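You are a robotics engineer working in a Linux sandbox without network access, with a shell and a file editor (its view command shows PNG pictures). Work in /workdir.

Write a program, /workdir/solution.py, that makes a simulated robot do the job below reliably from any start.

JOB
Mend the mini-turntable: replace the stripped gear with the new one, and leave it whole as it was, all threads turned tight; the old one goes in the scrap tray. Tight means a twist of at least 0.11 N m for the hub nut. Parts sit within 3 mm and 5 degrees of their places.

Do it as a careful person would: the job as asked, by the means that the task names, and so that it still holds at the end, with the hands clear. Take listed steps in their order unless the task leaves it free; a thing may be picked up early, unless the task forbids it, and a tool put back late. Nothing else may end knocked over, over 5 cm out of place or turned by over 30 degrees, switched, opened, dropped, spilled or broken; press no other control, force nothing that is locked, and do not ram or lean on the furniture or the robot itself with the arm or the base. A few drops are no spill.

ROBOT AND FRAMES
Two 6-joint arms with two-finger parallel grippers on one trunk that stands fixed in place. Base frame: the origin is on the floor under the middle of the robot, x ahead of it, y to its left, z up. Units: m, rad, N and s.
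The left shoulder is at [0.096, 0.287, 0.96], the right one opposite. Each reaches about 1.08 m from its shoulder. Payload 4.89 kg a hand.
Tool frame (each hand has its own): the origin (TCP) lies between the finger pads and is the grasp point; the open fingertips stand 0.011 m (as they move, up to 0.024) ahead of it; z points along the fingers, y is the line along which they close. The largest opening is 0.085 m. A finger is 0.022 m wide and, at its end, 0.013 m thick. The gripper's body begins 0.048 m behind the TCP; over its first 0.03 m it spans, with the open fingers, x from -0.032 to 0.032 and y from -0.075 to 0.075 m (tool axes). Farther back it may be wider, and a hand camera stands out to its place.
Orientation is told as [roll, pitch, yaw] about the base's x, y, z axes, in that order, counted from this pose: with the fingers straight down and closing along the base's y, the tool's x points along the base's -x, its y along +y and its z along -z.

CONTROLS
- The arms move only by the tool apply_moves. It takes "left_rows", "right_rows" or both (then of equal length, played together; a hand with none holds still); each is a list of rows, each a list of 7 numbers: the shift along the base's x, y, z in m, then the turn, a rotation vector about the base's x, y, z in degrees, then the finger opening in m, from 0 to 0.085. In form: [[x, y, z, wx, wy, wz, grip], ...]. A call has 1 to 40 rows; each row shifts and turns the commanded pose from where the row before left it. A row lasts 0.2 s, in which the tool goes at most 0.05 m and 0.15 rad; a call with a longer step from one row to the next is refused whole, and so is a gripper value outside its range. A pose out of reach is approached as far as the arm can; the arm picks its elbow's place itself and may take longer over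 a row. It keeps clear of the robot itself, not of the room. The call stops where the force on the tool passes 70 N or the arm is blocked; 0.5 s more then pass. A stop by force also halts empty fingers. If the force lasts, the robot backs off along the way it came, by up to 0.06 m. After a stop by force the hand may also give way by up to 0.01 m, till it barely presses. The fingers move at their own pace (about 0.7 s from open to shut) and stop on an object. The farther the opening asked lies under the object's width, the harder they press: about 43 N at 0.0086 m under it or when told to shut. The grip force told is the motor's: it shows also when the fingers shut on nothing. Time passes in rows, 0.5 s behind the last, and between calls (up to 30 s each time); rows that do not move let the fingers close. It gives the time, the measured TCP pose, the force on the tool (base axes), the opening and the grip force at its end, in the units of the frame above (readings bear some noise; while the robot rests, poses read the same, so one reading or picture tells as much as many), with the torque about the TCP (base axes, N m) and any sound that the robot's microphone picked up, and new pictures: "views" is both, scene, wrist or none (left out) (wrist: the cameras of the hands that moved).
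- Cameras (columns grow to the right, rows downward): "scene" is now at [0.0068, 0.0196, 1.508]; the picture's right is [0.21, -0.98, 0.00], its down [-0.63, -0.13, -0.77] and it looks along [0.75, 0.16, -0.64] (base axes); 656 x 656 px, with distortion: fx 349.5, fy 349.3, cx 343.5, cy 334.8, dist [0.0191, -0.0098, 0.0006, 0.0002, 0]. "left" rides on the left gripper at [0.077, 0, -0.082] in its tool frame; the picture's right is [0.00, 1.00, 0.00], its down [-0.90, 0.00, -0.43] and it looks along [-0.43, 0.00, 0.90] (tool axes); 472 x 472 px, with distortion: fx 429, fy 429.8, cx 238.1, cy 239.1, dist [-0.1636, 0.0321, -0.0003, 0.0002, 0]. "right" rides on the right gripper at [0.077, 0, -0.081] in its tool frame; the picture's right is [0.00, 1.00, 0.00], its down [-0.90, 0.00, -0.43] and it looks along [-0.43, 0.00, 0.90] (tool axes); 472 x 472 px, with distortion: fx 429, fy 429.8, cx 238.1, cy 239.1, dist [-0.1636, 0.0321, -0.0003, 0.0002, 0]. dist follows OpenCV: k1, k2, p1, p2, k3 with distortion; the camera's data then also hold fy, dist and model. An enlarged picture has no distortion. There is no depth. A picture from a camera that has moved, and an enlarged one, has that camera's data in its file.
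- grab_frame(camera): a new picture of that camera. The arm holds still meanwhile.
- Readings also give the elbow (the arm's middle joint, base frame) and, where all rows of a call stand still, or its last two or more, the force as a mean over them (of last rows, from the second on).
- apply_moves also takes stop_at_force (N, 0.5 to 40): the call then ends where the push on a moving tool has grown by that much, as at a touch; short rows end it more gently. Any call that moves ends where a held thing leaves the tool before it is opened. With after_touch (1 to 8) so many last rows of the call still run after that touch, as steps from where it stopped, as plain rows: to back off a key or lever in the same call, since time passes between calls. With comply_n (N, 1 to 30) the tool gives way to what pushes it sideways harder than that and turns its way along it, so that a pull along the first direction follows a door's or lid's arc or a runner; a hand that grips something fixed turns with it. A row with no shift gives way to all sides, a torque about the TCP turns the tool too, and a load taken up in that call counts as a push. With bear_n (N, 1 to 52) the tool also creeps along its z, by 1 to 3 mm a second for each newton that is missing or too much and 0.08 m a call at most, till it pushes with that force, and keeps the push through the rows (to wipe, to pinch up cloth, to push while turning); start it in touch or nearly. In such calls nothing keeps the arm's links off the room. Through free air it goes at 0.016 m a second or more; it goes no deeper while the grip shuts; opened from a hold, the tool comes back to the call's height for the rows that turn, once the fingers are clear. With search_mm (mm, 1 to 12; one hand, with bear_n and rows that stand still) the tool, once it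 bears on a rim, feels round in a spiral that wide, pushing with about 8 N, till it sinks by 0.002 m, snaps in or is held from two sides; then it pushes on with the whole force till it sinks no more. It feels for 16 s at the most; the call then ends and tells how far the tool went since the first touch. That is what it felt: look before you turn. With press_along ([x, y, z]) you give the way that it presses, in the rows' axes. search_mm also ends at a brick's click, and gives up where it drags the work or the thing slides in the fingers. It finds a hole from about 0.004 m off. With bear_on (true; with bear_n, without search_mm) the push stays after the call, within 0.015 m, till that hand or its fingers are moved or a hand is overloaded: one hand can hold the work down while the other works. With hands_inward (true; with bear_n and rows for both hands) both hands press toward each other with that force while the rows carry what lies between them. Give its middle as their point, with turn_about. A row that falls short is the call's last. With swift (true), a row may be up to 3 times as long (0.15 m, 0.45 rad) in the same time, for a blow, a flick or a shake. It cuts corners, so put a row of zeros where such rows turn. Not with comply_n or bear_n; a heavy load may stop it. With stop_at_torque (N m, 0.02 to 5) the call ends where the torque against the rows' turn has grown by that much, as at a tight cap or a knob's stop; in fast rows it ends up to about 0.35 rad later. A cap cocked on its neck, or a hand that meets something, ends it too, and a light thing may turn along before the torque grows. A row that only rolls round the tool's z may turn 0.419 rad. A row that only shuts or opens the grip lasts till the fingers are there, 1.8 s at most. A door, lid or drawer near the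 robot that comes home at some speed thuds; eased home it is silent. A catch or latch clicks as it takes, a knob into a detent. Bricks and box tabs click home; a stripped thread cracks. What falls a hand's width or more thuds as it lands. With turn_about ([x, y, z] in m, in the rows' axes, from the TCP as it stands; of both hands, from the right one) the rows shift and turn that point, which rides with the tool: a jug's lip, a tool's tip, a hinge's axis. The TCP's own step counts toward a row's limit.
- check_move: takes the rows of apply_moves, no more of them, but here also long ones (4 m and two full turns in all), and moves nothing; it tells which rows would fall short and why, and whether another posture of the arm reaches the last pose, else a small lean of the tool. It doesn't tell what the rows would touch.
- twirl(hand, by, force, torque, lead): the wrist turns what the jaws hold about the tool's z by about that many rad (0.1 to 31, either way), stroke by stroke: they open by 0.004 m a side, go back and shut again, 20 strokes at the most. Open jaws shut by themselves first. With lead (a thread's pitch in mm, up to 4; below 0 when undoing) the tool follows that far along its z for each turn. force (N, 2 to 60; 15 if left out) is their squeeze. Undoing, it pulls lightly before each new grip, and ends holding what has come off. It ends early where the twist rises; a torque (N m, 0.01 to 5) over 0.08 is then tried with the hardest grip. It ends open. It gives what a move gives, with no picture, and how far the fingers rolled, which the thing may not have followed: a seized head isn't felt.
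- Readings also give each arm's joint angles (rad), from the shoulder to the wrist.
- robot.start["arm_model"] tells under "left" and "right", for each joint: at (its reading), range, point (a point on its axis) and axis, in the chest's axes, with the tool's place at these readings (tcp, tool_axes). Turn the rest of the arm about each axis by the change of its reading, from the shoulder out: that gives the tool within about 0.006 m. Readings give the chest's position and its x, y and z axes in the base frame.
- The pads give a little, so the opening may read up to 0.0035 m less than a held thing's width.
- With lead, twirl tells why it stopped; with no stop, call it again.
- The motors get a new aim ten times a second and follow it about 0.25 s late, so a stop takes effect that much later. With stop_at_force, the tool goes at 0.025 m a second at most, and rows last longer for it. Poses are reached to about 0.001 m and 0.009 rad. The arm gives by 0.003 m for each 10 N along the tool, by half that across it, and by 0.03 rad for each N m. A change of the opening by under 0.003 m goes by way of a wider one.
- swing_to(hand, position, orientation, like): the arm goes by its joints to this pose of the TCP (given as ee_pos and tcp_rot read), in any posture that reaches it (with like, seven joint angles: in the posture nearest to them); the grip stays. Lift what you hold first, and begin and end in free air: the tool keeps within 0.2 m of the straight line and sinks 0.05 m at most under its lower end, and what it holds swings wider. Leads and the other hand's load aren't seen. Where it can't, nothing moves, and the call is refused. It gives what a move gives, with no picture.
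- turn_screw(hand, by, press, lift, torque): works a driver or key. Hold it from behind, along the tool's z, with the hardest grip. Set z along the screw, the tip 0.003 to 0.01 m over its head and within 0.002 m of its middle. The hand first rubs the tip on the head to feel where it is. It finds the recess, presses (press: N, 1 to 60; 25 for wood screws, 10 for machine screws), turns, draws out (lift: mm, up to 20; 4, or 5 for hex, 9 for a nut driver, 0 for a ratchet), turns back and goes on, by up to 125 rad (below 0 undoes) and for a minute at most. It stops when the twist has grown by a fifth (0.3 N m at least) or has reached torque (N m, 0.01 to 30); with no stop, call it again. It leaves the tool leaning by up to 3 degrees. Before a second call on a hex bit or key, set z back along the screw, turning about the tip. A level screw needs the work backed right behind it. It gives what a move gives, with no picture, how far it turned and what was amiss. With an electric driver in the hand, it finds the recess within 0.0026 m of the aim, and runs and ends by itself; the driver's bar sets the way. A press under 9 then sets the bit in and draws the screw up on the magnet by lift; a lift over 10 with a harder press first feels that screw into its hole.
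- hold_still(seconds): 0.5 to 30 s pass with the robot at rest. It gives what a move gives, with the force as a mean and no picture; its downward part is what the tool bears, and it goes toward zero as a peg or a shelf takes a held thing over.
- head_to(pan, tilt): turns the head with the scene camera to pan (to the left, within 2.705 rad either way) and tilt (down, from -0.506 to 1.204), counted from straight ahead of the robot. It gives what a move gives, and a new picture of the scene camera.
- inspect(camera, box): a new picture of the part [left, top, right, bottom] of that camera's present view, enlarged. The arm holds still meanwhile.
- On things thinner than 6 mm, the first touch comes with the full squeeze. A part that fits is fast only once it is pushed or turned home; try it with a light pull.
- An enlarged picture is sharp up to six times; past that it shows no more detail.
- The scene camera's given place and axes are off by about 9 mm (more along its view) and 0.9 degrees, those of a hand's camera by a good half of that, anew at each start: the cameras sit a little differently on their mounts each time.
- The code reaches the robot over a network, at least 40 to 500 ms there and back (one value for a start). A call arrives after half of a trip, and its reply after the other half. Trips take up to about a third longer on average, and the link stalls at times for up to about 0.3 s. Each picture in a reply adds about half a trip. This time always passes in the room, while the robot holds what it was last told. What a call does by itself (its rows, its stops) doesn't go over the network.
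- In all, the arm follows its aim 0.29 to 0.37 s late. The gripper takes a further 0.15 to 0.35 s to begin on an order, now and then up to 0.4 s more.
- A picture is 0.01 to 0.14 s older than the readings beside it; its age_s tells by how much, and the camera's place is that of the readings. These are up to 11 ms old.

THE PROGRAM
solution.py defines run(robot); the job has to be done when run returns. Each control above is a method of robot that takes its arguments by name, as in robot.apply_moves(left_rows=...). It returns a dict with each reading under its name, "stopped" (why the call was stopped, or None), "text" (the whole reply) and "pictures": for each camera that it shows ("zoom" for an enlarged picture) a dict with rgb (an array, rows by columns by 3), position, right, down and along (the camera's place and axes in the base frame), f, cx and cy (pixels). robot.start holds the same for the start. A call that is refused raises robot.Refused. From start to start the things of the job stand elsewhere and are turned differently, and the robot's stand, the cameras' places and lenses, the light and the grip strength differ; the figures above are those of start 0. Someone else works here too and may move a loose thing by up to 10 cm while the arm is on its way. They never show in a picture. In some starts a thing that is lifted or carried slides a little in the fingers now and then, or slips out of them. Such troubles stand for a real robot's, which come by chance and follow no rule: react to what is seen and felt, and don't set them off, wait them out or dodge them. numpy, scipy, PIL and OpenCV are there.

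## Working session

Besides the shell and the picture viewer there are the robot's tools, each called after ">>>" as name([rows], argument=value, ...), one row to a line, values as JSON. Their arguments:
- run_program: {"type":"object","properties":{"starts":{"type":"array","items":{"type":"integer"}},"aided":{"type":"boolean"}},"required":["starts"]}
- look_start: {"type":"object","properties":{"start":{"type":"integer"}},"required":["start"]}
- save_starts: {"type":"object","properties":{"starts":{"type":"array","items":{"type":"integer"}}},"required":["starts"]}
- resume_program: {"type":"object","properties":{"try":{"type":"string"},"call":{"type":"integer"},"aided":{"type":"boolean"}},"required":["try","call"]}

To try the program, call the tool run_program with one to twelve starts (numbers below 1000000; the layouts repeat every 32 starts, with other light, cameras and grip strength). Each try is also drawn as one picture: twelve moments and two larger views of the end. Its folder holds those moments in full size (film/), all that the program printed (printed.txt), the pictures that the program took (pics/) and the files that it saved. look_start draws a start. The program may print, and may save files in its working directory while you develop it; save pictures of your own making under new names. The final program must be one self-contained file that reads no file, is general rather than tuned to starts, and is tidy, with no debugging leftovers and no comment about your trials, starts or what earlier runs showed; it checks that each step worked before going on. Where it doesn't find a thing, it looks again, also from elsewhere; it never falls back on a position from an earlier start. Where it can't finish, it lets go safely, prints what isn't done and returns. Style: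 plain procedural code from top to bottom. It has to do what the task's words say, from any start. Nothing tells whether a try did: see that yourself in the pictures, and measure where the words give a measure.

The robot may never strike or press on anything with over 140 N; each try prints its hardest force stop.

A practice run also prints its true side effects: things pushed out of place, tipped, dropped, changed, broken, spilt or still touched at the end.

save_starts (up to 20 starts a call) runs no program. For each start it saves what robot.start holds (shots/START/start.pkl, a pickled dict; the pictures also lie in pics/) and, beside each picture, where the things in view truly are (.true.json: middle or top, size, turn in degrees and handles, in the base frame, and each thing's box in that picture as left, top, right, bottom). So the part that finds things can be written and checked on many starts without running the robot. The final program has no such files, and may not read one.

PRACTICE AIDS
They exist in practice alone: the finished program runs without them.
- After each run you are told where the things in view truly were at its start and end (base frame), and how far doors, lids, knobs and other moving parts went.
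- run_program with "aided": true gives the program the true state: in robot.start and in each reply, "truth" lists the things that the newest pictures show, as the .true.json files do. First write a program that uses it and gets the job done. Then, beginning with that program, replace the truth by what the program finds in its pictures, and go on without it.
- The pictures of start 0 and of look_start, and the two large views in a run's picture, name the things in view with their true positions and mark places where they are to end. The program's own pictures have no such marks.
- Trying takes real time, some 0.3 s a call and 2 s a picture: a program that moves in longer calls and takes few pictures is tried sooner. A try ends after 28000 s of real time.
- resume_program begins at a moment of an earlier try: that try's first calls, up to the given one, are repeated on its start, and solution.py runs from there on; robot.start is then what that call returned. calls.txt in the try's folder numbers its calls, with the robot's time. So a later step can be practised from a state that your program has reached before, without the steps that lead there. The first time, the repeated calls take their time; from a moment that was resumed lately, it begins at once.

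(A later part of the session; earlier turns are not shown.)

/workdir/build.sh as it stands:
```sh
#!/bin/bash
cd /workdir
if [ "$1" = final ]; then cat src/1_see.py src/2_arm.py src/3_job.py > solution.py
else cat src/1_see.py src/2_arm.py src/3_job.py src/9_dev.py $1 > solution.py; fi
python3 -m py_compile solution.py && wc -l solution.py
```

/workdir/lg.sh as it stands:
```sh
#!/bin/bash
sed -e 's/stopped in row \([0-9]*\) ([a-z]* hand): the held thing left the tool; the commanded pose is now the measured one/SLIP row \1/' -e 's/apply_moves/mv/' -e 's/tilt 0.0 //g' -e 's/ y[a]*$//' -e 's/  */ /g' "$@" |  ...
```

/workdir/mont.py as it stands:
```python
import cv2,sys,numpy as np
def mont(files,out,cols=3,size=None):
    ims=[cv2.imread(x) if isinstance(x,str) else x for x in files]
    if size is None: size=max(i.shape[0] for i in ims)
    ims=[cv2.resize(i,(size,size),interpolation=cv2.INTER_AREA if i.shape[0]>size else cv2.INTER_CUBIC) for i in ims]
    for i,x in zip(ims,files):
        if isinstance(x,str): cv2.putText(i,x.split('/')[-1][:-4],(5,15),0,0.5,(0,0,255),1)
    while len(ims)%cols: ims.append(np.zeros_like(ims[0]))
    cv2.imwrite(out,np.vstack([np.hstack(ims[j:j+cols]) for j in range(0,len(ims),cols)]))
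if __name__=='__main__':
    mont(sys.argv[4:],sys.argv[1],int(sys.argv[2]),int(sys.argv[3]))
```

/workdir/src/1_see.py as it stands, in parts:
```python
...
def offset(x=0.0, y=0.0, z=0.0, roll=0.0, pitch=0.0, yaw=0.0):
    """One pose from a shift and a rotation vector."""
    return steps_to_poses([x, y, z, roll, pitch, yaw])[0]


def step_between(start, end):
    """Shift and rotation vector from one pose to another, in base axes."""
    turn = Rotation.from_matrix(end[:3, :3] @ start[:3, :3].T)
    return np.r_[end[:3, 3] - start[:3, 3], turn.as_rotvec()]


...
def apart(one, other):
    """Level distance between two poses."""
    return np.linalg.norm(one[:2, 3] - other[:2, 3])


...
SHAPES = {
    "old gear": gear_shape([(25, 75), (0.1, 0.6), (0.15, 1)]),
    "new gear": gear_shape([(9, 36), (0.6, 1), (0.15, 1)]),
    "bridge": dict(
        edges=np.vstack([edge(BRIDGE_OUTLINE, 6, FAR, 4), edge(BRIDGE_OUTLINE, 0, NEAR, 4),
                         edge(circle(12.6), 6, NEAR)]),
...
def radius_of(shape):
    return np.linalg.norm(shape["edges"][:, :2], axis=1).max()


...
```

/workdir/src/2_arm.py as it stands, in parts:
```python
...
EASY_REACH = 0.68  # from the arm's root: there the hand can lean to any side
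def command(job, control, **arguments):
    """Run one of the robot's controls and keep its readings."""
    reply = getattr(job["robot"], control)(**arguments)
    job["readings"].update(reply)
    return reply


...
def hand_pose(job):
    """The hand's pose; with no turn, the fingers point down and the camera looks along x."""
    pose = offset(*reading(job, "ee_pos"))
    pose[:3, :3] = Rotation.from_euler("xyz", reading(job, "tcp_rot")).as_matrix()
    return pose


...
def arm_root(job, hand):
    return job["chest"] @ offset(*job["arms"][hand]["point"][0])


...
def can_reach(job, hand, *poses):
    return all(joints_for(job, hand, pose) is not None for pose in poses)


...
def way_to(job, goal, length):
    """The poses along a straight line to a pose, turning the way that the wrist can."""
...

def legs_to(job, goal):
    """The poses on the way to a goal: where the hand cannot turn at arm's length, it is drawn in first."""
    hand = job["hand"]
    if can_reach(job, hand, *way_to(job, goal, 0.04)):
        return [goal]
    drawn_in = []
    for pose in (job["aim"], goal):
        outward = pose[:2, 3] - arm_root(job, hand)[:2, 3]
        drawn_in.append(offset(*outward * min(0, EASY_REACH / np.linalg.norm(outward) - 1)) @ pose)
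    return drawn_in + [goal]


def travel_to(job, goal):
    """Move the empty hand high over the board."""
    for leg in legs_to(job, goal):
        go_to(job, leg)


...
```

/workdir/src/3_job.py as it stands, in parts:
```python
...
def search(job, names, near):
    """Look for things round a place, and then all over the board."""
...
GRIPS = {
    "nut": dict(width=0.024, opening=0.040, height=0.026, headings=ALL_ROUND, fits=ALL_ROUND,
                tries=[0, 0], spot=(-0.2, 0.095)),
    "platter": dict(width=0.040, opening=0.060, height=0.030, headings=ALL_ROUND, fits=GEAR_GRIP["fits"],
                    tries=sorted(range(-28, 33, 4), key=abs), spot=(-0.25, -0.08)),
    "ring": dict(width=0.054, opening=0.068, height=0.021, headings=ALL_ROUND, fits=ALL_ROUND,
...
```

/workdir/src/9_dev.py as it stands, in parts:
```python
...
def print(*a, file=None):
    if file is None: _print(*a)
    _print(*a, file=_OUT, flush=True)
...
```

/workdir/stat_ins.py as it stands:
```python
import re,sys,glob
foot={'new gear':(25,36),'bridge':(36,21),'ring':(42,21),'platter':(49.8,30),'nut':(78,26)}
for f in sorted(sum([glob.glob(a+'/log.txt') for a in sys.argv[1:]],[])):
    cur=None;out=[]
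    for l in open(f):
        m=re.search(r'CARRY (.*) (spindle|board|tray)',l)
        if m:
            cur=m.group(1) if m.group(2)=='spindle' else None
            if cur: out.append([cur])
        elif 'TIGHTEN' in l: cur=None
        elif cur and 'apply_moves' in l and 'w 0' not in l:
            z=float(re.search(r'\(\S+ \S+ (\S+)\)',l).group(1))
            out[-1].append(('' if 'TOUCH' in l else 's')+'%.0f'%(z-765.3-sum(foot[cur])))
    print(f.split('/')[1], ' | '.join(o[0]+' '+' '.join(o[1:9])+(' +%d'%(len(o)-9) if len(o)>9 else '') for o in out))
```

```bash
cd /workdir && python3 - <<'EOF'
p='src/2_arm.py'; s=open(p).read()
a=s.index('def legs_to('); b=s.index('def travel_to(')
s=s[:a]+'''def legs_to(job, goal):
    """The poses on the way to a goal. The hand cannot turn at arm's length, so it turns first or is drawn in."""
    hand, start = job["hand"], job["aim"]
    if can_reach(job, hand, *way_to(job, goal, 0.04)):
        return [goal]
    turned = offset(*(start - goal)[:3, 3]) @ goal
    if can_reach(job, hand, *way_to(job, turned, 0.04)):
        return [turned, goal]
    drawn_in = []
    for pose in (start, goal):
        outward = pose[:2, 3] - arm_root(job, hand)[:2, 3]
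        drawn_in.append(offset(*outward * min(0, EASY_REACH / np.linalg.norm(outward) - 1)) @ pose)
    return drawn_in + [goal]


'''+s[b:]
open(p,'w').write(s)
EOF
cat > x_drop.py <<'EOF'

# forced drops for practising the recovery
_RND = np.random.default_rng(int(time.time() * 1000) % 100000 + int(np.random.default_rng().integers(1 << 30)))
_DROP = {"armed": False, "n": 0, "p": 0.3, "max": 3}
_follow, _carry_over = follow, carry_over
def carry_over(job, tool):
    _DROP["armed"] = _DROP["n"] < _DROP["max"] and _RND.random() < _DROP["p"]
    try: _carry_over(job, tool)
    finally: _DROP["armed"] = False
def follow(job, way, **options):
    if _DROP["armed"]:
        near = [k for k, p in enumerate(way) if apart(p @ job["hold"], job["things"]["base"]) < 0.11 + radius_of(SHAPES[job["held"]])]
        if len(near) > 2:
            _DROP["armed"] = False; _DROP["n"] += 1
            k = int(_RND.choice(near))
            poses = [job["aim"], *way[:k + 3]]
            steps = [step_between(a, b) for a, b in zip(poses, poses[1:])]
            wide = GRIPS[job["held"]]["width"] + 0.005
            rows = [np.r_[s[:3], np.degrees(s[3:]), wide if i >= k - 1 else 0].round(6).tolist() for i, s in enumerate(steps)][:40]
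            command(job, "apply_moves", **{job["hand"] + "_rows": rows})
            print("FORCED DROP", job["held"], "at %.0f mm from the axis" % (1000 * apart(way[k] @ job["hold"], job["things"]["base"])))
            job["grip"], job["aim"] = wide, hand_pose(job)
            job["lost at"], job["held"] = hand_pose(job) @ job["hold"], None
            raise RuntimeError("it slipped out of the fingers")
    return _follow(job, way, **options)
EOF
./build.sh x_drop.py
```

```text
1460 solution.py
```

>>> run_program(starts=[3,5,6,7,9,11,12,16,17,22,25,28], aided=true)

```text
start 3: the program ran to its end; ended at 852 s after 295 calls; force stops 0; side effects: none; picture: runs/022_start3/film.png
truly, at the start (base frame, m): gear middle [0.767, 0.047, 0.781], turned 158.0 degrees; mini-turntable platter middle [0.831, 0.159, 0.826], turned -45.0 degrees; hub nut middle [0.831, 0.159, 0.844], turned -45.0 degrees; scrap tray top [0.907, -0.09, 0.769], turned -52.0 degrees; yellow painting t-shirt middle [0.7, 0.653, 0.784]
truly, at the end (base frame, m): gear middle [0.831, 0.159, 0.806], turned 135.0 degrees; gear bridge middle [0.831, 0.16, 0.804], turned -45.0 degrees; slip ring middle [0.779, 0.278, 0.769], turned -30.0 degrees; mini-turntable platter middle [0.597, 0.279, 0.776], turned -45.0 degrees; hub nut middle [0.758, 0.368, 0.772], turned 92.0 degrees; stripped gear middle [0.909, -0.089, 0.785], turned 98.0 degrees; scrap tray top [0.907, -0.09, 0.769], turned -52.0 degrees
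FORCED DROP ring at 28 mm from the axis
ring: it slipped out of the fingers; trying again
FORCED DROP bridge at 28 mm from the axis
bridge: it slipped out of the fingers; trying again
FORCED DROP bridge at 139 mm from the axis
bridge: it slipped out of the fingers; trying again
bridge: the fingers did not get hold of it; trying again
bridge: the fingers did not get hold of it; trying again
bridge: it slipped out of the fingers; trying again
bridge: it slipped out of the fingers; trying again
Not done: the bridge could not be brought to the spindle
real 1069 s, cpu 134 s, calls 295

start 5: the program ran to its end; ended at 932 s after 297 calls; force stops 0; side effects: none; picture: runs/022_start5/film.png
truly, at the start (base frame, m): gear middle [0.427, -0.433, 0.781], turned -14.0 degrees; mini-turntable platter middle [0.55, -0.425, 0.826], turned -90.0 degrees; hub nut middle [0.55, -0.425, 0.844], turned -90.0 degrees; scrap tray top [0.518, -0.622, 0.769], turned -79.0 degrees; scrap tray middle [0.518, -0.622, 0.776], turned -79.0 degrees; mini-turntable base middle [0.55, -0.425, 0.807], turned -90.0 degrees; repair board middle [0.53, -0.425, 0.756], turned -90.0 degrees; yellow painting t-shirt middle [0.807, 0.018, 0.784]
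truly, at the end (base frame, m): mini-turntable platter middle [0.549, -0.425, 0.826], turned -90.0 degrees; hub nut middle [0.55, -0.425, 0.844], turned 143.0 degrees; stripped gear middle [0.517, -0.623, 0.785], turned -78.0 degrees; scrap tray top [0.518, -0.622, 0.769], turned -79.0 degrees; mini-turntable base middle [0.55, -0.425, 0.807], turned -90.0 degrees; repair board middle [0.53, -0.425, 0.756], turned -90.0 degrees; scrap tray middle [0.518, -0.622, 0.776], turned -79.0 degrees; top tool cabinet drawer middle [0.719, 0.6, 0.872], slid to 0.0 (shut 0.0, open 0.375)
truly, parts that move: top tool cabinet drawer slides from 0 (shut) to 375 (open) mm: 0 at the start, 0 to 0 on the way, 0 at the end
FORCED DROP platter at 111 mm from the axis
platter: it slipped out of the fingers; trying again
FORCED DROP bridge at 12 mm from the axis
bridge: it slipped out of the fingers; trying again
FORCED DROP bridge at 51 mm from the axis
bridge: it slipped out of the fingers; trying again
bridge: the fingers did not get hold of it; trying again
bridge: the fingers met something on their way down; trying again
bridge: the fingers met something on their way down; trying again
real 1055 s, cpu 88 s, calls 297

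start 6: the program ran to its end; ended at 703 s after 194 calls; force stops 0; side effects: none; picture: runs/022_start6/film.png
truly, at the start (base frame, m): gear middle [0.769, -0.101, 0.781], turned -1.0 degrees; mini-turntable platter middle [0.796, 0.053, 0.826], turned -45.0 degrees; hub nut middle [0.796, 0.053, 0.844], turned -45.0 degrees; scrap tray top [0.88, -0.166, 0.769], turned -109.0 degrees; yellow painting t-shirt middle [0.664, 0.547, 0.784]; scrap tray middle [0.88, -0.166, 0.776], turned -109.0 degrees
truly, at the end (base frame, m): gear middle [0.769, -0.101, 0.781], turned -1.0 degrees; gear bridge middle [0.698, 0.185, 0.768], turned -45.0 degrees; slip ring middle [0.636, 0.275, 0.769], turned -45.0 degrees; mini-turntable platter middle [0.562, 0.172, 0.776], turned -46.0 degrees; hub nut middle [0.722, 0.261, 0.772], turned 1.0 degrees; stripped gear middle [0.795, 0.053, 0.81], turned -45.0 degrees; scrap tray top [0.88, -0.166, 0.769], turned -109.0 degrees; yellow painting t-shirt middle [0.664, 0.547, 0.784]
FORCED DROP platter at 28 mm from the axis
platter: it slipped out of the fingers; trying again
old gear: it slipped out of the fingers; trying again
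old gear: the old gear is not where it was expected; trying again
old gear: the old gear is not where it was expected; trying again
old gear: no hand can get at it; trying again
old gear: no hand can get at it; trying again
old gear: the old gear is not where it was expected; trying again
old gear: no hand can get at it; trying again
old gear: the old gear is not where it was expected; trying again
old gear: no hand can get at it; trying again
old gear: the old gear is not where it was expected; trying again
Not done: the old gear could not be brought to the tray
real 981 s, cpu 172 s, calls 194

start 7: the program ran to its end; ended at 1081 s after 406 calls; force stops 0; side effects: none; picture: runs/022_start7/film.png
truly, at the start (base frame, m): gear middle [0.78, -0.121, 0.781], turned -41.0 degrees; mini-turntable platter middle [0.796, 0.053, 0.826], turned -45.0 degrees; hub nut middle [0.796, 0.053, 0.844], turned -45.0 degrees; scrap tray top [0.9, -0.072, 0.769], turned 8.0 degrees; mini-turntable base middle [0.796, 0.053, 0.807], turned -45.0 degrees; yellow painting t-shirt middle [0.664, 0.547, 0.784]; repair board middle [0.781, 0.039, 0.756], turned -45.0 degrees
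truly, at the end (base frame, m): mini-turntable platter middle [0.795, 0.052, 0.826], turned -46.0 degrees; hub nut middle [0.837, 0.339, 0.752], turned -132.0 degrees; stripped gear middle [0.901, -0.073, 0.785], turned 8.0 degrees; scrap tray top [0.9, -0.072, 0.769], turned 8.0 degrees; yellow painting t-shirt middle [0.664, 0.547, 0.784]
FORCED DROP new gear at 94 mm from the axis
new gear: it slipped out of the fingers; trying again
FORCED DROP new gear at 124 mm from the axis
new gear: it slipped out of the fingers; trying again
nut: it slipped out of the fingers; trying again
nut: the fingers did not get hold of it; trying again
nut: the fingers did not get hold of it; trying again
nut: it has slid in the fingers; trying again
FORCED DROP nut at 83 mm from the axis
While laying it on the board: it slipped out of the fingers
nut: not found: nut; trying again
nut: no hand can get at it; trying again
nut: not found: nut; trying again
nut: no hand can get at it; trying again
nut: not found: nut; trying again
Not done: the nut could not be brought to the spindle
real 1211 s, cpu 178 s, calls 406

start 9: the program ran to its end; ended at 756 s after 227 calls; force stops 0; side effects: none; picture: runs/022_start9/film.png
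truly, at the start (base frame, m): gear middle [0.83, -0.18, 0.781], turned -49.0 degrees; mini-turntable platter middle [0.796, 0.053, 0.826], turned -45.0 degrees; hub nut middle [0.796, 0.053, 0.844], turned -45.0 degrees; scrap tray top [0.99, -0.142, 0.769], turned -45.0 degrees; mini-turntable base middle [0.796, 0.053, 0.807], turned -45.0 degrees; repair board middle [0.781, 0.039, 0.756], turned -45.0 degrees
truly, at the end (base frame, m): gear middle [0.83, -0.18, 0.781], turned -49.0 degrees; gear bridge middle [0.641, 0.019, 0.768], turned -45.0 degrees; slip ring middle [0.638, 0.277, 0.769], turned -17.0 degrees; mini-turntable platter middle [0.585, 0.162, 0.776], turned -45.0 degrees; hub nut middle [0.722, 0.263, 0.772], turned 0.0 degrees; stripped gear middle [0.794, 0.052, 0.806], turned -45.0 degrees; scrap tray top [0.99, -0.142, 0.769], turned -45.0 degrees; yellow painting t-shirt middle [0.664, 0.547, 0.784]
FORCED DROP platter at 82 mm from the axis
platter: it slipped out of the fingers; trying again
platter: it slipped out of the fingers; trying again
FORCED DROP old gear at 12 mm from the axis
old gear: it slipped out of the fingers; trying again
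old gear: the old gear is not where it was expected; trying again
old gear: the old gear is not where it was expected; trying again
old gear: no hand can get at it; trying again
old gear: the old gear is not where it was expected; trying again
old gear: the old gear is not where it was expected; trying again
old gear: no hand can get at it; trying again
old gear: the old gear is not where it was expected; trying again
old gear: no hand can get at it; trying again
old gear: the old gear is not where it was expected; trying again
Not done: the old gear could not be brought to the tray
real 1024 s, cpu 171 s, calls 227

start 11: the program ran to its end; ended at 863 s after 260 calls; force stops 0; side effects: none; picture: runs/022_start11/film.png
truly, at the start (base frame, m): gear middle [0.88, 0.017, 0.781], turned 113.0 degrees; mini-turntable platter middle [0.76, 0.088, 0.826], turned -45.0 degrees; hub nut middle [0.76, 0.088, 0.844], turned -45.0 degrees; scrap tray top [0.816, -0.089, 0.769], turned -47.0 degrees; mini-turntable base middle [0.76, 0.088, 0.807], turned -45.0 degrees; repair board middle [0.746, 0.074, 0.756], turned -45.0 degrees; yellow painting t-shirt middle [0.629, 0.583, 0.784]
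truly, at the end (base frame, m): mini-turntable platter middle [0.76, 0.089, 0.826], turned -49.0 degrees; hub nut middle [0.76, 0.089, 0.844], turned 152.0 degrees; stripped gear middle [0.818, -0.091, 0.785], turned 43.0 degrees; scrap tray top [0.816, -0.089, 0.769], turned -47.0 degrees; yellow painting t-shirt middle [0.629, 0.583, 0.784]
FORCED DROP new gear at 38 mm from the axis
new gear: it slipped out of the fingers; trying again
real 981 s, cpu 63 s, calls 260

start 12: the program ran to its end; ended at 1503 s after 599 calls; force stops 0; side effects: none; picture: runs/022_start12/film.png
truly, at the start (base frame, m): gear middle [0.807, -0.024, 0.781], turned -27.0 degrees; mini-turntable platter middle [0.76, 0.23, 0.826], turned -45.0 degrees; hub nut middle [0.76, 0.23, 0.844], turned -45.0 degrees; scrap tray top [0.866, 0.069, 0.769], turned -57.0 degrees; mini-turntable base middle [0.76, 0.23, 0.807], turned -45.0 degrees; repair board middle [0.746, 0.216, 0.756], turned -45.0 degrees; scrap tray middle [0.866, 0.069, 0.776], turned -57.0 degrees
truly, at the end (base frame, m): gear middle [0.807, -0.024, 0.781], turned -27.0 degrees; gear bridge middle [0.605, 0.448, 0.768], turned -45.0 degrees; slip ring middle [0.724, 0.355, 0.769], turned 28.0 degrees; mini-turntable platter middle [0.525, 0.35, 0.776], turned -45.0 degrees; hub nut middle [0.687, 0.439, 0.772], turned -14.0 degrees; stripped gear middle [0.759, 0.228, 0.806], turned -47.0 degrees; scrap tray top [0.866, 0.069, 0.769], turned -57.0 degrees
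FORCED DROP ring at 72 mm from the axis
ring: it slipped out of the fingers; trying again
FORCED DROP old gear at 14 mm from the axis
old gear: it slipped out of the fingers; trying again
old gear: the old gear is not where it was expected; trying again
old gear: the right hand's camera could not be calibrated; trying again
old gear: the right hand's camera could not be calibrated; trying again
old gear: the right hand's camera could not be calibrated; trying again
old gear: the right hand's camera could not be calibrated; trying again
old gear: the right hand's camera could not be calibrated; trying again
old gear: the right hand's camera could not be calibrated; trying again
old gear: the right hand's camera could not be calibrated; trying again
old gear: the right hand's camera could not be calibrated; trying again
Not done: the old gear could not be brought to the tray
real 1440 s, cpu 172 s, calls 599

start 16: the program ran to its end; ended at 712 s after 198 calls; force stops 0; side effects: none; picture: runs/022_start16/film.png
truly, at the start (base frame, m): gear middle [0.458, -0.487, 0.781], turned -157.0 degrees; mini-turntable platter middle [0.6, -0.375, 0.826], turned -90.0 degrees; hub nut middle [0.6, -0.375, 0.844], turned -90.0 degrees; scrap tray top [0.611, -0.525, 0.769], turned 9.0 degrees; scrap tray middle [0.611, -0.525, 0.776], turned 9.0 degrees; mini-turntable base middle [0.6, -0.375, 0.807], turned -90.0 degrees; repair board middle [0.58, -0.375, 0.756], turned -90.0 degrees
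truly, at the end (base frame, m): gear middle [0.458, -0.487, 0.781], turned -157.0 degrees; gear bridge middle [0.623, -0.212, 0.768], turned -90.0 degrees; slip ring middle [0.644, -0.103, 0.769], turned -88.0 degrees; mini-turntable platter middle [0.519, -0.125, 0.776], turned -90.0 degrees; hub nut middle [0.694, -0.175, 0.772], turned 29.0 degrees; stripped gear middle [0.498, -0.408, 0.786], turned -98.0 degrees; scrap tray top [0.611, -0.525, 0.769], turned 9.0 degrees; mini-turntable base middle [0.6, -0.375, 0.807], turned -90.0 degrees; repair board middle [0.58, -0.375, 0.756], turned -90.0 degrees; scrap tray middle [0.611, -0.525, 0.776], turned 9.0 degrees
FORCED DROP old gear at 110 mm from the axis
old gear: it slipped out of the fingers; trying again
old gear: the old gear is not where it was expected; trying again
old gear: the old gear is not where it was expected; trying again
old gear: the old gear is not where it was expected; trying again
old gear: the old gear is not where it was expected; trying again
old gear: the old gear is not where it was expected; trying again
FORCED DROP old gear at 100 mm from the axis
old gear: it slipped out of the fingers; trying again
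old gear: the old gear is not where it was expected; trying again
old gear: the old gear is not where it was expected; trying again
Not done: the old gear could not be brought to the tray
real 933 s, cpu 137 s, calls 198

start 17: the program ran to its end; ended at 1086 s after 489 calls; force stops 0; side effects: none; picture: runs/022_start17/film.png
truly, at the start (base frame, m): gear middle [0.828, 0.003, 0.781], turned 33.0 degrees; mini-turntable platter middle [0.76, 0.23, 0.826], turned -45.0 degrees; hub nut middle [0.76, 0.23, 0.844], turned -45.0 degrees; scrap tray top [0.873, 0.148, 0.769], turned -134.0 degrees; mini-turntable base middle [0.76, 0.23, 0.807], turned -45.0 degrees; repair board middle [0.746, 0.216, 0.756], turned -45.0 degrees
truly, at the end (base frame, m): gear middle [0.866, 0.053, 0.782], turned 17.0 degrees; gear bridge middle [0.662, 0.362, 0.768], turned -45.0 degrees; slip ring middle [0.603, 0.453, 0.769], turned -45.0 degrees; mini-turntable platter middle [0.527, 0.35, 0.776], turned -45.0 degrees; hub nut middle [0.686, 0.439, 0.772], turned -12.0 degrees; stripped gear middle [0.872, 0.148, 0.785], turned -43.0 degrees; scrap tray top [0.873, 0.148, 0.769], turned -134.0 degrees
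FORCED DROP new gear at 0 mm from the axis
new gear: it slipped out of the fingers; trying again
new gear: not found: new gear; trying again
new gear: not found: new gear; trying again
new gear: not found: new gear; trying again
new gear: not found: new gear; trying again
new gear: not found: new gear; trying again
new gear: not found: new gear; trying again
new gear: not found: new gear; trying again
new gear: not found: new gear; trying again
new gear: not found: new gear; trying again
Not done: the new gear could not be brought to the spindle
real 1145 s, cpu 122 s, calls 489

start 22: the program ran to its end; ended at 933 s after 295 calls; force stops 0; side effects: none; picture: runs/022_start22/film.png
truly, at the start (base frame, m): gear middle [0.785, 0.085, 0.781], turned 44.0 degrees; mini-turntable platter middle [0.831, 0.23, 0.826], turned -45.0 degrees; hub nut middle [0.831, 0.23, 0.844], turned -45.0 degrees; scrap tray top [0.965, 0.131, 0.769], turned 47.0 degrees; yellow painting t-shirt middle [0.7, 0.724, 0.784]
truly, at the end (base frame, m): mini-turntable platter middle [0.83, 0.23, 0.826], turned -42.0 degrees; hub nut middle [0.831, 0.23, 0.844], turned 177.0 degrees; stripped gear middle [0.966, 0.133, 0.785], turned 167.0 degrees; scrap tray top [0.965, 0.131, 0.769], turned 47.0 degrees
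FORCED DROP nut at 28 mm from the axis
nut: it slipped out of the fingers; trying again
FORCED DROP bridge at 139 mm from the axis
bridge: it slipped out of the fingers; trying again
FORCED DROP bridge at 51 mm from the axis
bridge: it slipped out of the fingers; trying again
real 1102 s, cpu 88 s, calls 295

start 25: the program ran to its end; ended at 1260 s after 496 calls; force stops 0; side effects: none; picture: runs/022_start25/film.png
truly, at the start (base frame, m): gear middle [0.865, -0.085, 0.781], turned 59.0 degrees; mini-turntable platter middle [0.831, 0.159, 0.826], turned -45.0 degrees; hub nut middle [0.831, 0.159, 0.844], turned -45.0 degrees; scrap tray top [0.956, 0.024, 0.769], turned -62.0 degrees; mini-turntable base middle [0.831, 0.159, 0.807], turned -45.0 degrees; repair board middle [0.817, 0.145, 0.756], turned -45.0 degrees
truly, at the end (base frame, m): gear middle [0.797, 0.165, 0.806], turned 73.0 degrees; gear bridge middle [0.735, 0.291, 0.768], turned -44.0 degrees; slip ring middle [0.673, 0.38, 0.769], turned -18.0 degrees; mini-turntable platter middle [0.598, 0.28, 0.776], turned -45.0 degrees; hub nut middle [0.757, 0.368, 0.772], turned -13.0 degrees; stripped gear middle [0.957, 0.025, 0.785], turned 178.0 degrees; scrap tray top [0.956, 0.024, 0.769], turned -62.0 degrees
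FORCED DROP bridge at 50 mm from the axis
bridge: it slipped out of the fingers; trying again
bridge: it slipped out of the fingers; trying again
FORCED DROP new gear at 0 mm from the axis
new gear: it slipped out of the fingers; trying again
new gear: not found: new gear; trying again
new gear: not found: new gear; trying again
new gear: not found: new gear; trying again
new gear: not found: new gear; trying again
new gear: not found: new gear; trying again
new gear: not found: new gear; trying again
new gear: not found: new gear; trying again
new gear: not found: new gear; trying again
Not done: the new gear could not be brought to the spindle
real 1456 s, cpu 278 s, calls 496

start 28: the program ran to its end; ended at 1000 s after 303 calls; force stops 0; side effects: none; picture: runs/022_start28/film.png
truly, at the start (base frame, m): gear middle [0.854, -0.051, 0.781], turned -140.0 degrees; mini-turntable platter middle [0.796, 0.194, 0.826], turned -45.0 degrees; hub nut middle [0.796, 0.194, 0.844], turned -45.0 degrees; scrap tray top [0.99, 0.0, 0.769], turned -45.0 degrees; mini-turntable base middle [0.796, 0.194, 0.807], turned -45.0 degrees; repair board middle [0.781, 0.18, 0.756], turned -45.0 degrees
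truly, at the end (base frame, m): mini-turntable platter middle [0.795, 0.195, 0.826], turned -46.0 degrees; hub nut middle [0.795, 0.195, 0.844], turned -115.0 degrees; stripped gear middle [0.989, 0.001, 0.785], turned 165.0 degrees; scrap tray top [0.99, 0.0, 0.769], turned -45.0 degrees
FORCED DROP nut at 27 mm from the axis
nut: it slipped out of the fingers; trying again
FORCED DROP nut at 56 mm from the axis
nut: it slipped out of the fingers; trying again
FORCED DROP platter at 152 mm from the axis
platter: it slipped out of the fingers; trying again
platter: the fingers did not get hold of it; trying again
bridge: it slipped out of the fingers; trying again
real 1198 s, cpu 110 s, calls 303
```

```bash
cd /workdir; python3 stat_ins.py 'runs/022_*'; for s in 3 5 6 7; do echo "== $s"; grep -h "FORCED\|FALLEN\|any way\|found\|SLIP\|left the tool" runs/022_start$s/log.txt | ./lg.sh | cut -c1-150| head -24; done
```

```text
022_start11 new gear -23 -24 11 s1 | bridge 5 s-0 | ring 0 | platter 8 s1 | nut -1
022_start12 
022_start16 
022_start17 new gear 
022_start22 new gear 47 s-0 | bridge -36 1 | ring  | platter 16 s3 | nut 2
022_start25 new gear -26
022_start28 new gear -23 | bridge s66 -36 10 s1 | ring 14 s-0 | platter 8 s1 | nut 
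022_start3 new gear  | bridge s-28 -33 -33 s-25 1
022_start5 new gear  | bridge -30 -31 -31 -29 -1 | ring -0 | platter 14 s0 | nut 3
022_start6 
022_start7 new gear 0 | bridge -1 | ring 0 | platter 8 s1 | nut -76
022_start9 
== 3
FORCED DROP ring at 28 mm from the axis
[70 327s] FALLEN ring (797.1 205.9 839.4) yaw -44.9 tilt 0.1
 any way (777.1 273.6 764.4) yaw -44.6 tilt 2.6 0.83 q[0.85, 0.82, 0.83, 0.85, 0.82]
[77 338s] found ring (777.1 273.6 764.4) yaw -44.9 TRUE [0.777, 0.274] foot 0.765 yaw -31.0 tilt 0
FORCED DROP bridge at 28 mm from the axis
[141 495s] FALLEN bridge (830.8 159.3 863.2) yaw -45.4 tilt 0.3
 any way (791.6 196.0 789.7) yaw 11.4 tilt 15.8 0.85 q[0.9, 0.87, 0.76, 0.9, 0.87]
[148 507s] found bridge (791.6 196.0 789.7) yaw 11.4 tilt 15.8 TRUE [0.791, 0.197] foot 0.776 yaw 13.0 tilt 15
FORCED DROP bridge at 139 mm from the axis
[159 544s] FALLEN bridge (729.6 291.4 796.8) yaw -18.3 tilt 7.6
 any way (748.7 258.4 773.6) yaw -7.8 tilt 12.3 0.69 q[0.65, 0.72, 0.69, 0.65, 0.72]
[166 556s] found bridge (748.7 258.4 773.6) yaw -7.8 tilt 12.3 TRUE [0.749, 0.258] foot 0.764 yaw -8.0 tilt 7
[172 580s] mv (745.7 255.7 794.8) yaw -8.1 tilt 12.5 w 15.6 SLIP row 1 [0.5, 1.1, 2.4] aim (745.7 254.9 793.6)
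[225 697s] mv (674.6 380.3 816.1) yaw -45.1 tilt 11.4 w 0.1 SLIP row 10 [-0.1, 0.4, 0.1] aim (752.9 296.0 817.1)
[228 702s] FALLEN bridge (676.2 378.6 789.2) yaw -45.1 tilt 0.1
 any way (692.6 363.5 764.5) yaw -37.4 tilt 2.9 0.78 q[0.83, 0.63, 0.9, 0.83, 0.63]
[235 714s] found bridge (692.6 363.5 764.5) yaw -37.4 tilt 2.9 TRUE [0.693, 0.364] foot 0.765 yaw -37.0 tilt 0
[254 761s] mv (678.8 376.7 797.2) yaw -44.9 tilt 0.1 w 9.0 SLIP row 5 [-0.8, 0.5, -0.7] aim (679.1 376.8 785.5)
[257 766s] FALLEN bridge (678.6 376.9 777.0) yaw -44.9 tilt 0.1
 any way (676.2 374.8 764.7) yaw -45.8 tilt 1.2 0.76 q[0.83, 0.58, 0.87, 0.83, 0.58]
[264 778s] found bridge (676.2 374.8 764.7) yaw -45.8 TRUE [0.676, 0.375] foot 0.765 yaw -45.0 tilt 0
== 5
FORCED DROP platter at 111 mm from the axis
[59 294s] FALLEN platter (508.7 -294.4 829.8) yaw -89.9 tilt 0.5
 any way (521.0 -335.1 793.1) yaw -92.3 tilt 22.0 0.9 q[0.89, 0.92, 0.87, 0.9, 0.92]
[66 306s] found platter (521.0 -335.1 793.1) yaw -89.9 tilt 22.0 TRUE [0.519, -0.332] foot 0.754 yaw -92.0 tilt 22
FORCED DROP bridge at 12 mm from the axis
[107 390s] FALLEN bridge (558.0 -389.0 863.9) yaw -89.8 tilt 0.1
 any way (549.8 -425.6 801.5) yaw -89.9 tilt 1.2 0.89 q[0.88, 0.87, 0.91, 0.88, 0.87]
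[115 405s] found bridge (549.8 -425.6 801.5) yaw -89.9 TRUE [0.55, -0.426] foot 0.801 yaw -90.0 tilt 0
FORCED DROP bridge at 51 mm from the axis
[127 440s] FALLEN bridge (561.4 -350.6 864.3) yaw -90.1 tilt 0.1
 any way (615.7 -321.5 771.3) yaw 110.2 tilt 6.3 0.88 q[0.88, 0.84, 0.91, 0.88, 0.84]
[134 454s] found bridge (615.7 -321.5 771.3) yaw 110.2 tilt 6.3 TRUE [0.616, -0.321] foot 0.765 yaw -70.0 tilt 6
== 6
FORCED DROP platter at 28 mm from the axis
[51 281s] FALLEN platter (746.2 78.3 864.4) yaw -45.0 tilt 0.2
 any way (792.1 54.8 839.0) yaw -48.0 tilt 30.0 0.88 q[0.85, 0.86, 0.93, 0.86, 0.86]
[58 292s] found platter (792.1 54.8 839.0) yaw -45.0 tilt 30.0 TRUE [0.788, 0.058] foot 0.796 yaw -48.0 tilt 30
[101 393s] mv (795.3 52.8 900.6) yaw -14.7 tilt 0.1 w 0.0 SLIP row 16 [-0.6, -0.6, -0.5] aim (794.9 52.7 827.1)
[104 398s] FALLEN old gear (795.3 52.7 864.1) yaw -44.7 tilt 0.1
 any way (869.3 59.0 759.8) yaw -141.5 tilt 57.6 0.33 q[0.36, 0.13, 0.0, 0.51, 0.0]
 any way (805.8 132.9 776.3) yaw -35.4 tilt 63.0 0.38 q[0.38, 0.21, 0.44, 0.37, 0.22]
[117 433s] found old gear (805.8 132.9 776.3) yaw -35.4 tilt 63.0 TRUE [0.795, 0.053] foot 0.793 yaw -45.0 tilt 3
[120 451s] FALLEN old gear (805.8 132.9 776.3) yaw -35.4 tilt 63.0
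 any way (835.5 248.4 764.1) yaw 45.3 tilt 58.2 0.56 q[0.82, 0.0, 0.84, 0.85, 0.0]
[127 466s] found old gear (835.5 248.4 764.1) yaw 45.3 tilt 58.2 TRUE [0.795, 0.053] foot 0.793 yaw -45.0 tilt 3
[130 486s] FALLEN old gear (835.5 248.4 764.1) yaw 45.3 tilt 58.2
 any way (851.1 253.0 735.4) yaw 143.9 tilt 72.5 0.61 q[0.6, 0.2, 0.87, 0.38, 0.14]
[137 501s] found old gear (851.1 253.0 735.4) yaw 143.9 tilt 72.5 TRUE [0.795, 0.053] foot 0.793 yaw -45.0 tilt 3
[138 515s] FALLEN old gear (851.1 253.0 735.4) yaw 143.9 tilt 72.5
 any way (821.5 145.3 779.1) yaw 61.0 tilt 81.8 0.53 q[0.53, 0.07, 0.65, 0.52, 0.16]
[145 528s] found old gear (821.5 145.3 779.1) yaw 61.0 tilt 81.8 TRUE [0.795, 0.053] foot 0.793 yaw -45.0 tilt 3
[146 542s] FALLEN old gear (821.5 145.3 779.1) yaw 61.0 tilt 81.8
 any way (838.8 255.6 752.8) yaw -13.0 tilt 61.4 0.6 q[0.82, 0.17, 0.75, 0.68, 0.3]
[153 555s] found old gear (838.8 255.6 752.8) yaw -13.0 tilt 61.4 TRUE [0.795, 0.053] foot 0.793 yaw -45.0 tilt 3
[156 574s] FALLEN old gear (838.8 255.6 752.8) yaw -13.0 tilt 61.4
 any way (823.1 141.0 763.4) yaw 15.6 tilt 83.9 0.56 q[0.54, 0.19, 0.44, 0.13, 0.63]
[163 589s] found old gear (823.1 141.0 763.4) yaw 15.6 tilt 83.9 TRUE [0.795, 0.053] foot 0.793 yaw -45.0 tilt 3
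== 7
FORCED DROP new gear at 94 mm from the axis
[117 433s] FALLEN new gear (789.6 -13.8 813.2) yaw -43.3 tilt 0.3
 any way (785.4 -61.0 771.9) yaw -42.5 tilt 15.8 0.62 q[0.63, 0.63, 0.59, 0.63, 0.63]
[124 446s] found new gear (785.4 -61.0 771.9) yaw -42.5 tilt 15.8 TRUE [0.782, -0.064] foot 0.765 yaw -43.0 tilt 16
FORCED DROP new gear at 124 mm from the axis
[135 482s] FALLEN new gear (702.1 -40.0 790.8) yaw -45.5 tilt 0.3
 any way (729.5 -47.8 764.3) yaw -43.4 tilt 0.2 0.62 q[0.61, 0.63, 0.62, 0.61, 0.63]
[142 496s] found new gear (729.5 -47.8 764.3) yaw -43.4 TRUE [0.729, -0.047] foot 0.765 yaw -43.0 tilt 0
[212 664s] mv (770.2 126.8 859.4) yaw 82.4 tilt 0.1 w 0.1 SLIP row 17 [0.0, -0.1, -0.4] aim (721.6 261.6 815.3)
[215 668s] FALLEN nut (770.0 125.5 834.3) yaw -127.6 tilt 0.1
 any way (704.4 136.1 764.6) yaw -129.2 tilt 17.6 0.49 q[0.55, 0.42, 0.48, 0.57, 0.41]
[222 683s] found nut (704.4 136.1 764.6) yaw -127.6 tilt 17.6 TRUE [0.703, 0.141] foot 0.76 yaw 8.0 tilt 90
FORCED DROP nut at 83 mm from the axis
[264 771s] FALLEN nut (759.0 155.7 832.2) yaw -45.1 tilt 0.3
 any way (793.8 138.9 774.9) yaw -57.5 tilt 69.6 0.1 q[0.0, 0.3, 0.0, 0.0, 0.29]
 any way (625.7 53.3 747.0) yaw -45.1 0.0 q[]
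nut: not found: nut; trying again
[303 848s] FALLEN nut (759.0 155.7 832.2) yaw -45.1 tilt 0.3
 any way (792.7 140.0 774.9) yaw -57.5 tilt 69.7 0.35 q[0.0, 0.0, 0.0, 0.0, 0.0]
[310 861s] found nut (792.7 140.0 774.9) yaw -45.1 tilt 69.7 TRUE [0.837, 0.339] foot 0.737 yaw -132.0 tilt 90
[311 873s] FALLEN nut (792.7 140.0 774.9) yaw -45.1 tilt 69.7
 any way (794.4 139.7 774.3) yaw -54.6 tilt 74.3 0.28 q[0.0, 0.0, 0.75, 0.0, 0.0]
 any way (709.2 52.7 764.8) yaw -42.9 tilt 20.2 0.16 q[0.27, 0.0, 0.21, 0.28, 0.0]
nut: not found: nut; trying again
```

```bash
cd /workdir && for s in 9 12 16 17 25 28 22; do echo "== $s"; grep -h "FORCED\|FALLEN\|any way\|found\|SLIP\|left the tool" runs/022_start$s/log.txt | ./lg.sh | sed 's/ q\[.*//' | cut -c1-130| head -9; done
```

```text
== 9
FORCED DROP platter at 82 mm from the axis
[56 285s] FALLEN platter (697.7 104.5 839.1) yaw -45.3 tilt 0.1
 any way (747.0 77.8 810.3) yaw -47.6 tilt 36.9 0.87
[63 297s] found platter (747.0 77.8 810.3) yaw -45.3 tilt 36.9 TRUE [0.741, 0.081] foot 0.754 yaw -49.0 tilt 37
[71 325s] mv (563.1 175.5 821.3) yaw -15.1 w 0.0 SLIP row 15 [0.1, 0.1, 0.2] aim (731.1 87.4 862.2)
[75 331s] FALLEN platter (562.9 175.6 790.6) yaw -45.1 tilt 0.0
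 any way (584.8 162.4 765.3) yaw -45.1 0.95
[83 344s] found platter (584.8 162.4 765.3) yaw -45.1 TRUE [0.585, 0.162] foot 0.765 yaw -45.0 tilt 0
FORCED DROP old gear at 12 mm from the axis
== 12
FORCED DROP ring at 72 mm from the axis
[75 340s] FALLEN ring (702.0 311.1 822.8) yaw -45.0 tilt 0.3
 any way (723.7 354.7 765.0) yaw -44.7 tilt 1.5 0.89
[82 352s] found ring (723.7 354.7 765.0) yaw -45.0 TRUE [0.724, 0.355] foot 0.765 yaw 28.0 tilt 0
FORCED DROP old gear at 14 mm from the axis
[105 418s] FALLEN old gear (780.7 194.2 865.2) yaw -47.5 tilt 0.2
 any way (774.5 314.1 765.1) yaw -94.6 tilt 61.3 0.41
[112 431s] found old gear (774.5 314.1 765.1) yaw -94.6 tilt 61.3 TRUE [0.759, 0.228] foot 0.79 yaw -47.0 tilt 0
[120 466s] FALLEN old gear (774.5 314.1 765.1) yaw -94.6 tilt 61.3
== 16
FORCED DROP old gear at 110 mm from the axis
[94 381s] FALLEN old gear (611.5 -511.3 801.9) yaw -81.8 tilt 0.1
 any way (672.1 -416.2 755.8) yaw -143.5 tilt 73.2 0.43
[101 393s] found old gear (672.1 -416.2 755.8) yaw -143.5 tilt 73.2 TRUE [0.606, -0.464] foot 0.771 yaw -76.0 tilt 25
[104 414s] FALLEN old gear (672.1 -416.2 755.8) yaw -143.5 tilt 73.2
 any way (644.6 -307.0 763.3) yaw -140.6 tilt 78.3 0.46
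[111 430s] found old gear (644.6 -307.0 763.3) yaw -140.6 tilt 78.3 TRUE [0.606, -0.464] foot 0.771 yaw -76.0 tilt 25
[114 449s] FALLEN old gear (644.6 -307.0 763.3) yaw -140.6 tilt 78.3
 any way (670.0 -331.2 758.7) yaw -1.8 tilt 80.5 0.41
== 17
FORCED DROP new gear at 0 mm from the axis
[103 406s] FALLEN new gear (760.9 229.4 865.3) yaw -45.2 tilt 0.2
 any way (591.2 230.1 747.1) yaw -45.2 0.0
 any way (590.2 230.4 747.1) yaw -45.2 0.0
new gear: not found: new gear; trying again
[147 484s] FALLEN new gear (760.9 229.4 865.3) yaw -45.2 tilt 0.2
 any way (591.2 230.1 747.1) yaw -45.2 0.0
 any way (590.2 230.4 747.1) yaw -45.2 0.0
new gear: not found: new gear; trying again
== 25
FORCED DROP bridge at 50 mm from the axis
[78 344s] FALLEN bridge (786.2 219.1 863.1) yaw -45.3 tilt 0.2
 any way (797.2 268.6 770.9) yaw -4.9 tilt 7.1 0.79
[85 357s] found bridge (797.2 268.6 770.9) yaw -4.9 tilt 7.1 TRUE [0.797, 0.269] foot 0.764 yaw -4.0 tilt 6
[92 388s] mv (733.5 290.5 810.0) yaw -45.1 tilt 0.3 w 0.0 SLIP row 8 [0.1, -0.3, 0.4] aim (796.1 271.6 816.4)
[95 392s] FALLEN bridge (733.3 290.7 789.2) yaw -45.1 tilt 0.3
 any way (735.2 290.8 765.5) yaw -43.9 tilt 1.3 0.82
[102 406s] found bridge (735.2 290.8 765.5) yaw -43.9 TRUE [0.735, 0.291] foot 0.765 yaw -44.0 tilt 0
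FORCED DROP new gear at 0 mm from the axis
== 28
FORCED DROP nut at 27 mm from the axis
[41 271s] FALLEN nut (776.5 246.3 850.3) yaw 140.8 tilt 0.4
 any way (789.3 209.1 836.4) yaw 142.7 tilt 0.5 0.86
[48 286s] found nut (789.3 209.1 836.4) yaw 140.8 tilt 0.5 TRUE [0.79, 0.209] foot 0.836 yaw 90.0 tilt 0
FORCED DROP nut at 56 mm from the axis
[59 314s] FALLEN nut (767.7 273.6 834.2) yaw 138.9 tilt 0.4
 any way (780.8 231.4 820.8) yaw 140.2 tilt 0.7 0.88
[66 327s] found nut (780.8 231.4 820.8) yaw 138.9 tilt 0.7 TRUE [0.781, 0.231] foot 0.821 yaw 90.0 tilt 0
FORCED DROP platter at 152 mm from the axis
== 22
FORCED DROP nut at 28 mm from the axis
[48 267s] FALLEN nut (812.4 280.9 849.4) yaw 143.1 tilt 0.5
 any way (826.2 245.8 836.8) yaw 143.6 tilt 0.3 0.83
[55 282s] found nut (826.2 245.8 836.8) yaw 143.1 tilt 0.3 TRUE [0.826, 0.246] foot 0.836 yaw 3.0 tilt 0
FORCED DROP bridge at 139 mm from the axis
[106 394s] FALLEN bridge (732.0 361.0 790.4) yaw -45.1 tilt 0.2
 any way (755.6 325.3 775.6) yaw -44.3 tilt 10.8 0.52
[115 408s] found bridge (755.6 325.3 775.6) yaw -44.3 tilt 10.8 TRUE [0.755, 0.326] foot 0.765 yaw -45.0 tilt 11
FORCED DROP bridge at 51 mm from the axis
```

```bash
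cd /workdir && cat > lastcams.py <<'EOF'
import sys,glob,re
from mont import mont
# usage: out run:call ...   -> the three pictures after that call
fs=[]
for a in sys.argv[2:]:
    d,c=a.split(':'); c=int(c)
    fs+=[f for f in sorted(glob.glob(f'runs/{d}/cam_*.png')) if int(re.search(r'cam_(\d+)',f).group(1))>c][:3]
mont(fs,sys.argv[1],6,300)
EOF
grep -h "FALLEN" runs/022_start25/log.txt | head -3; grep -h "FALLEN" runs/022_start9/log.txt | head -3 | tail -1; python3 lastcams.py v/m.png 022_start6:104 022_start16:94 022_start17:103 022_start7:215 022_start7:264 022_start25:$(grep -h "FALLEN new" runs/022_start25/log.txt | head -1 | sed 's/\[\([0-9]*\).*/\1/') 022_start6:51 022_start3:159
```

```text
[78 344s] FALLEN bridge (786.2 219.1 863.1) yaw -45.3 tilt 0.2
[95 392s] FALLEN bridge (733.3 290.7 789.2) yaw -45.1 tilt 0.3
[155 542s] FALLEN new gear (830.5 158.0 864.0) yaw -45.4 tilt 0.2
[120 433s] FALLEN old gear (772.9 23.9 864.8) yaw -45.3 tilt 0.2
```

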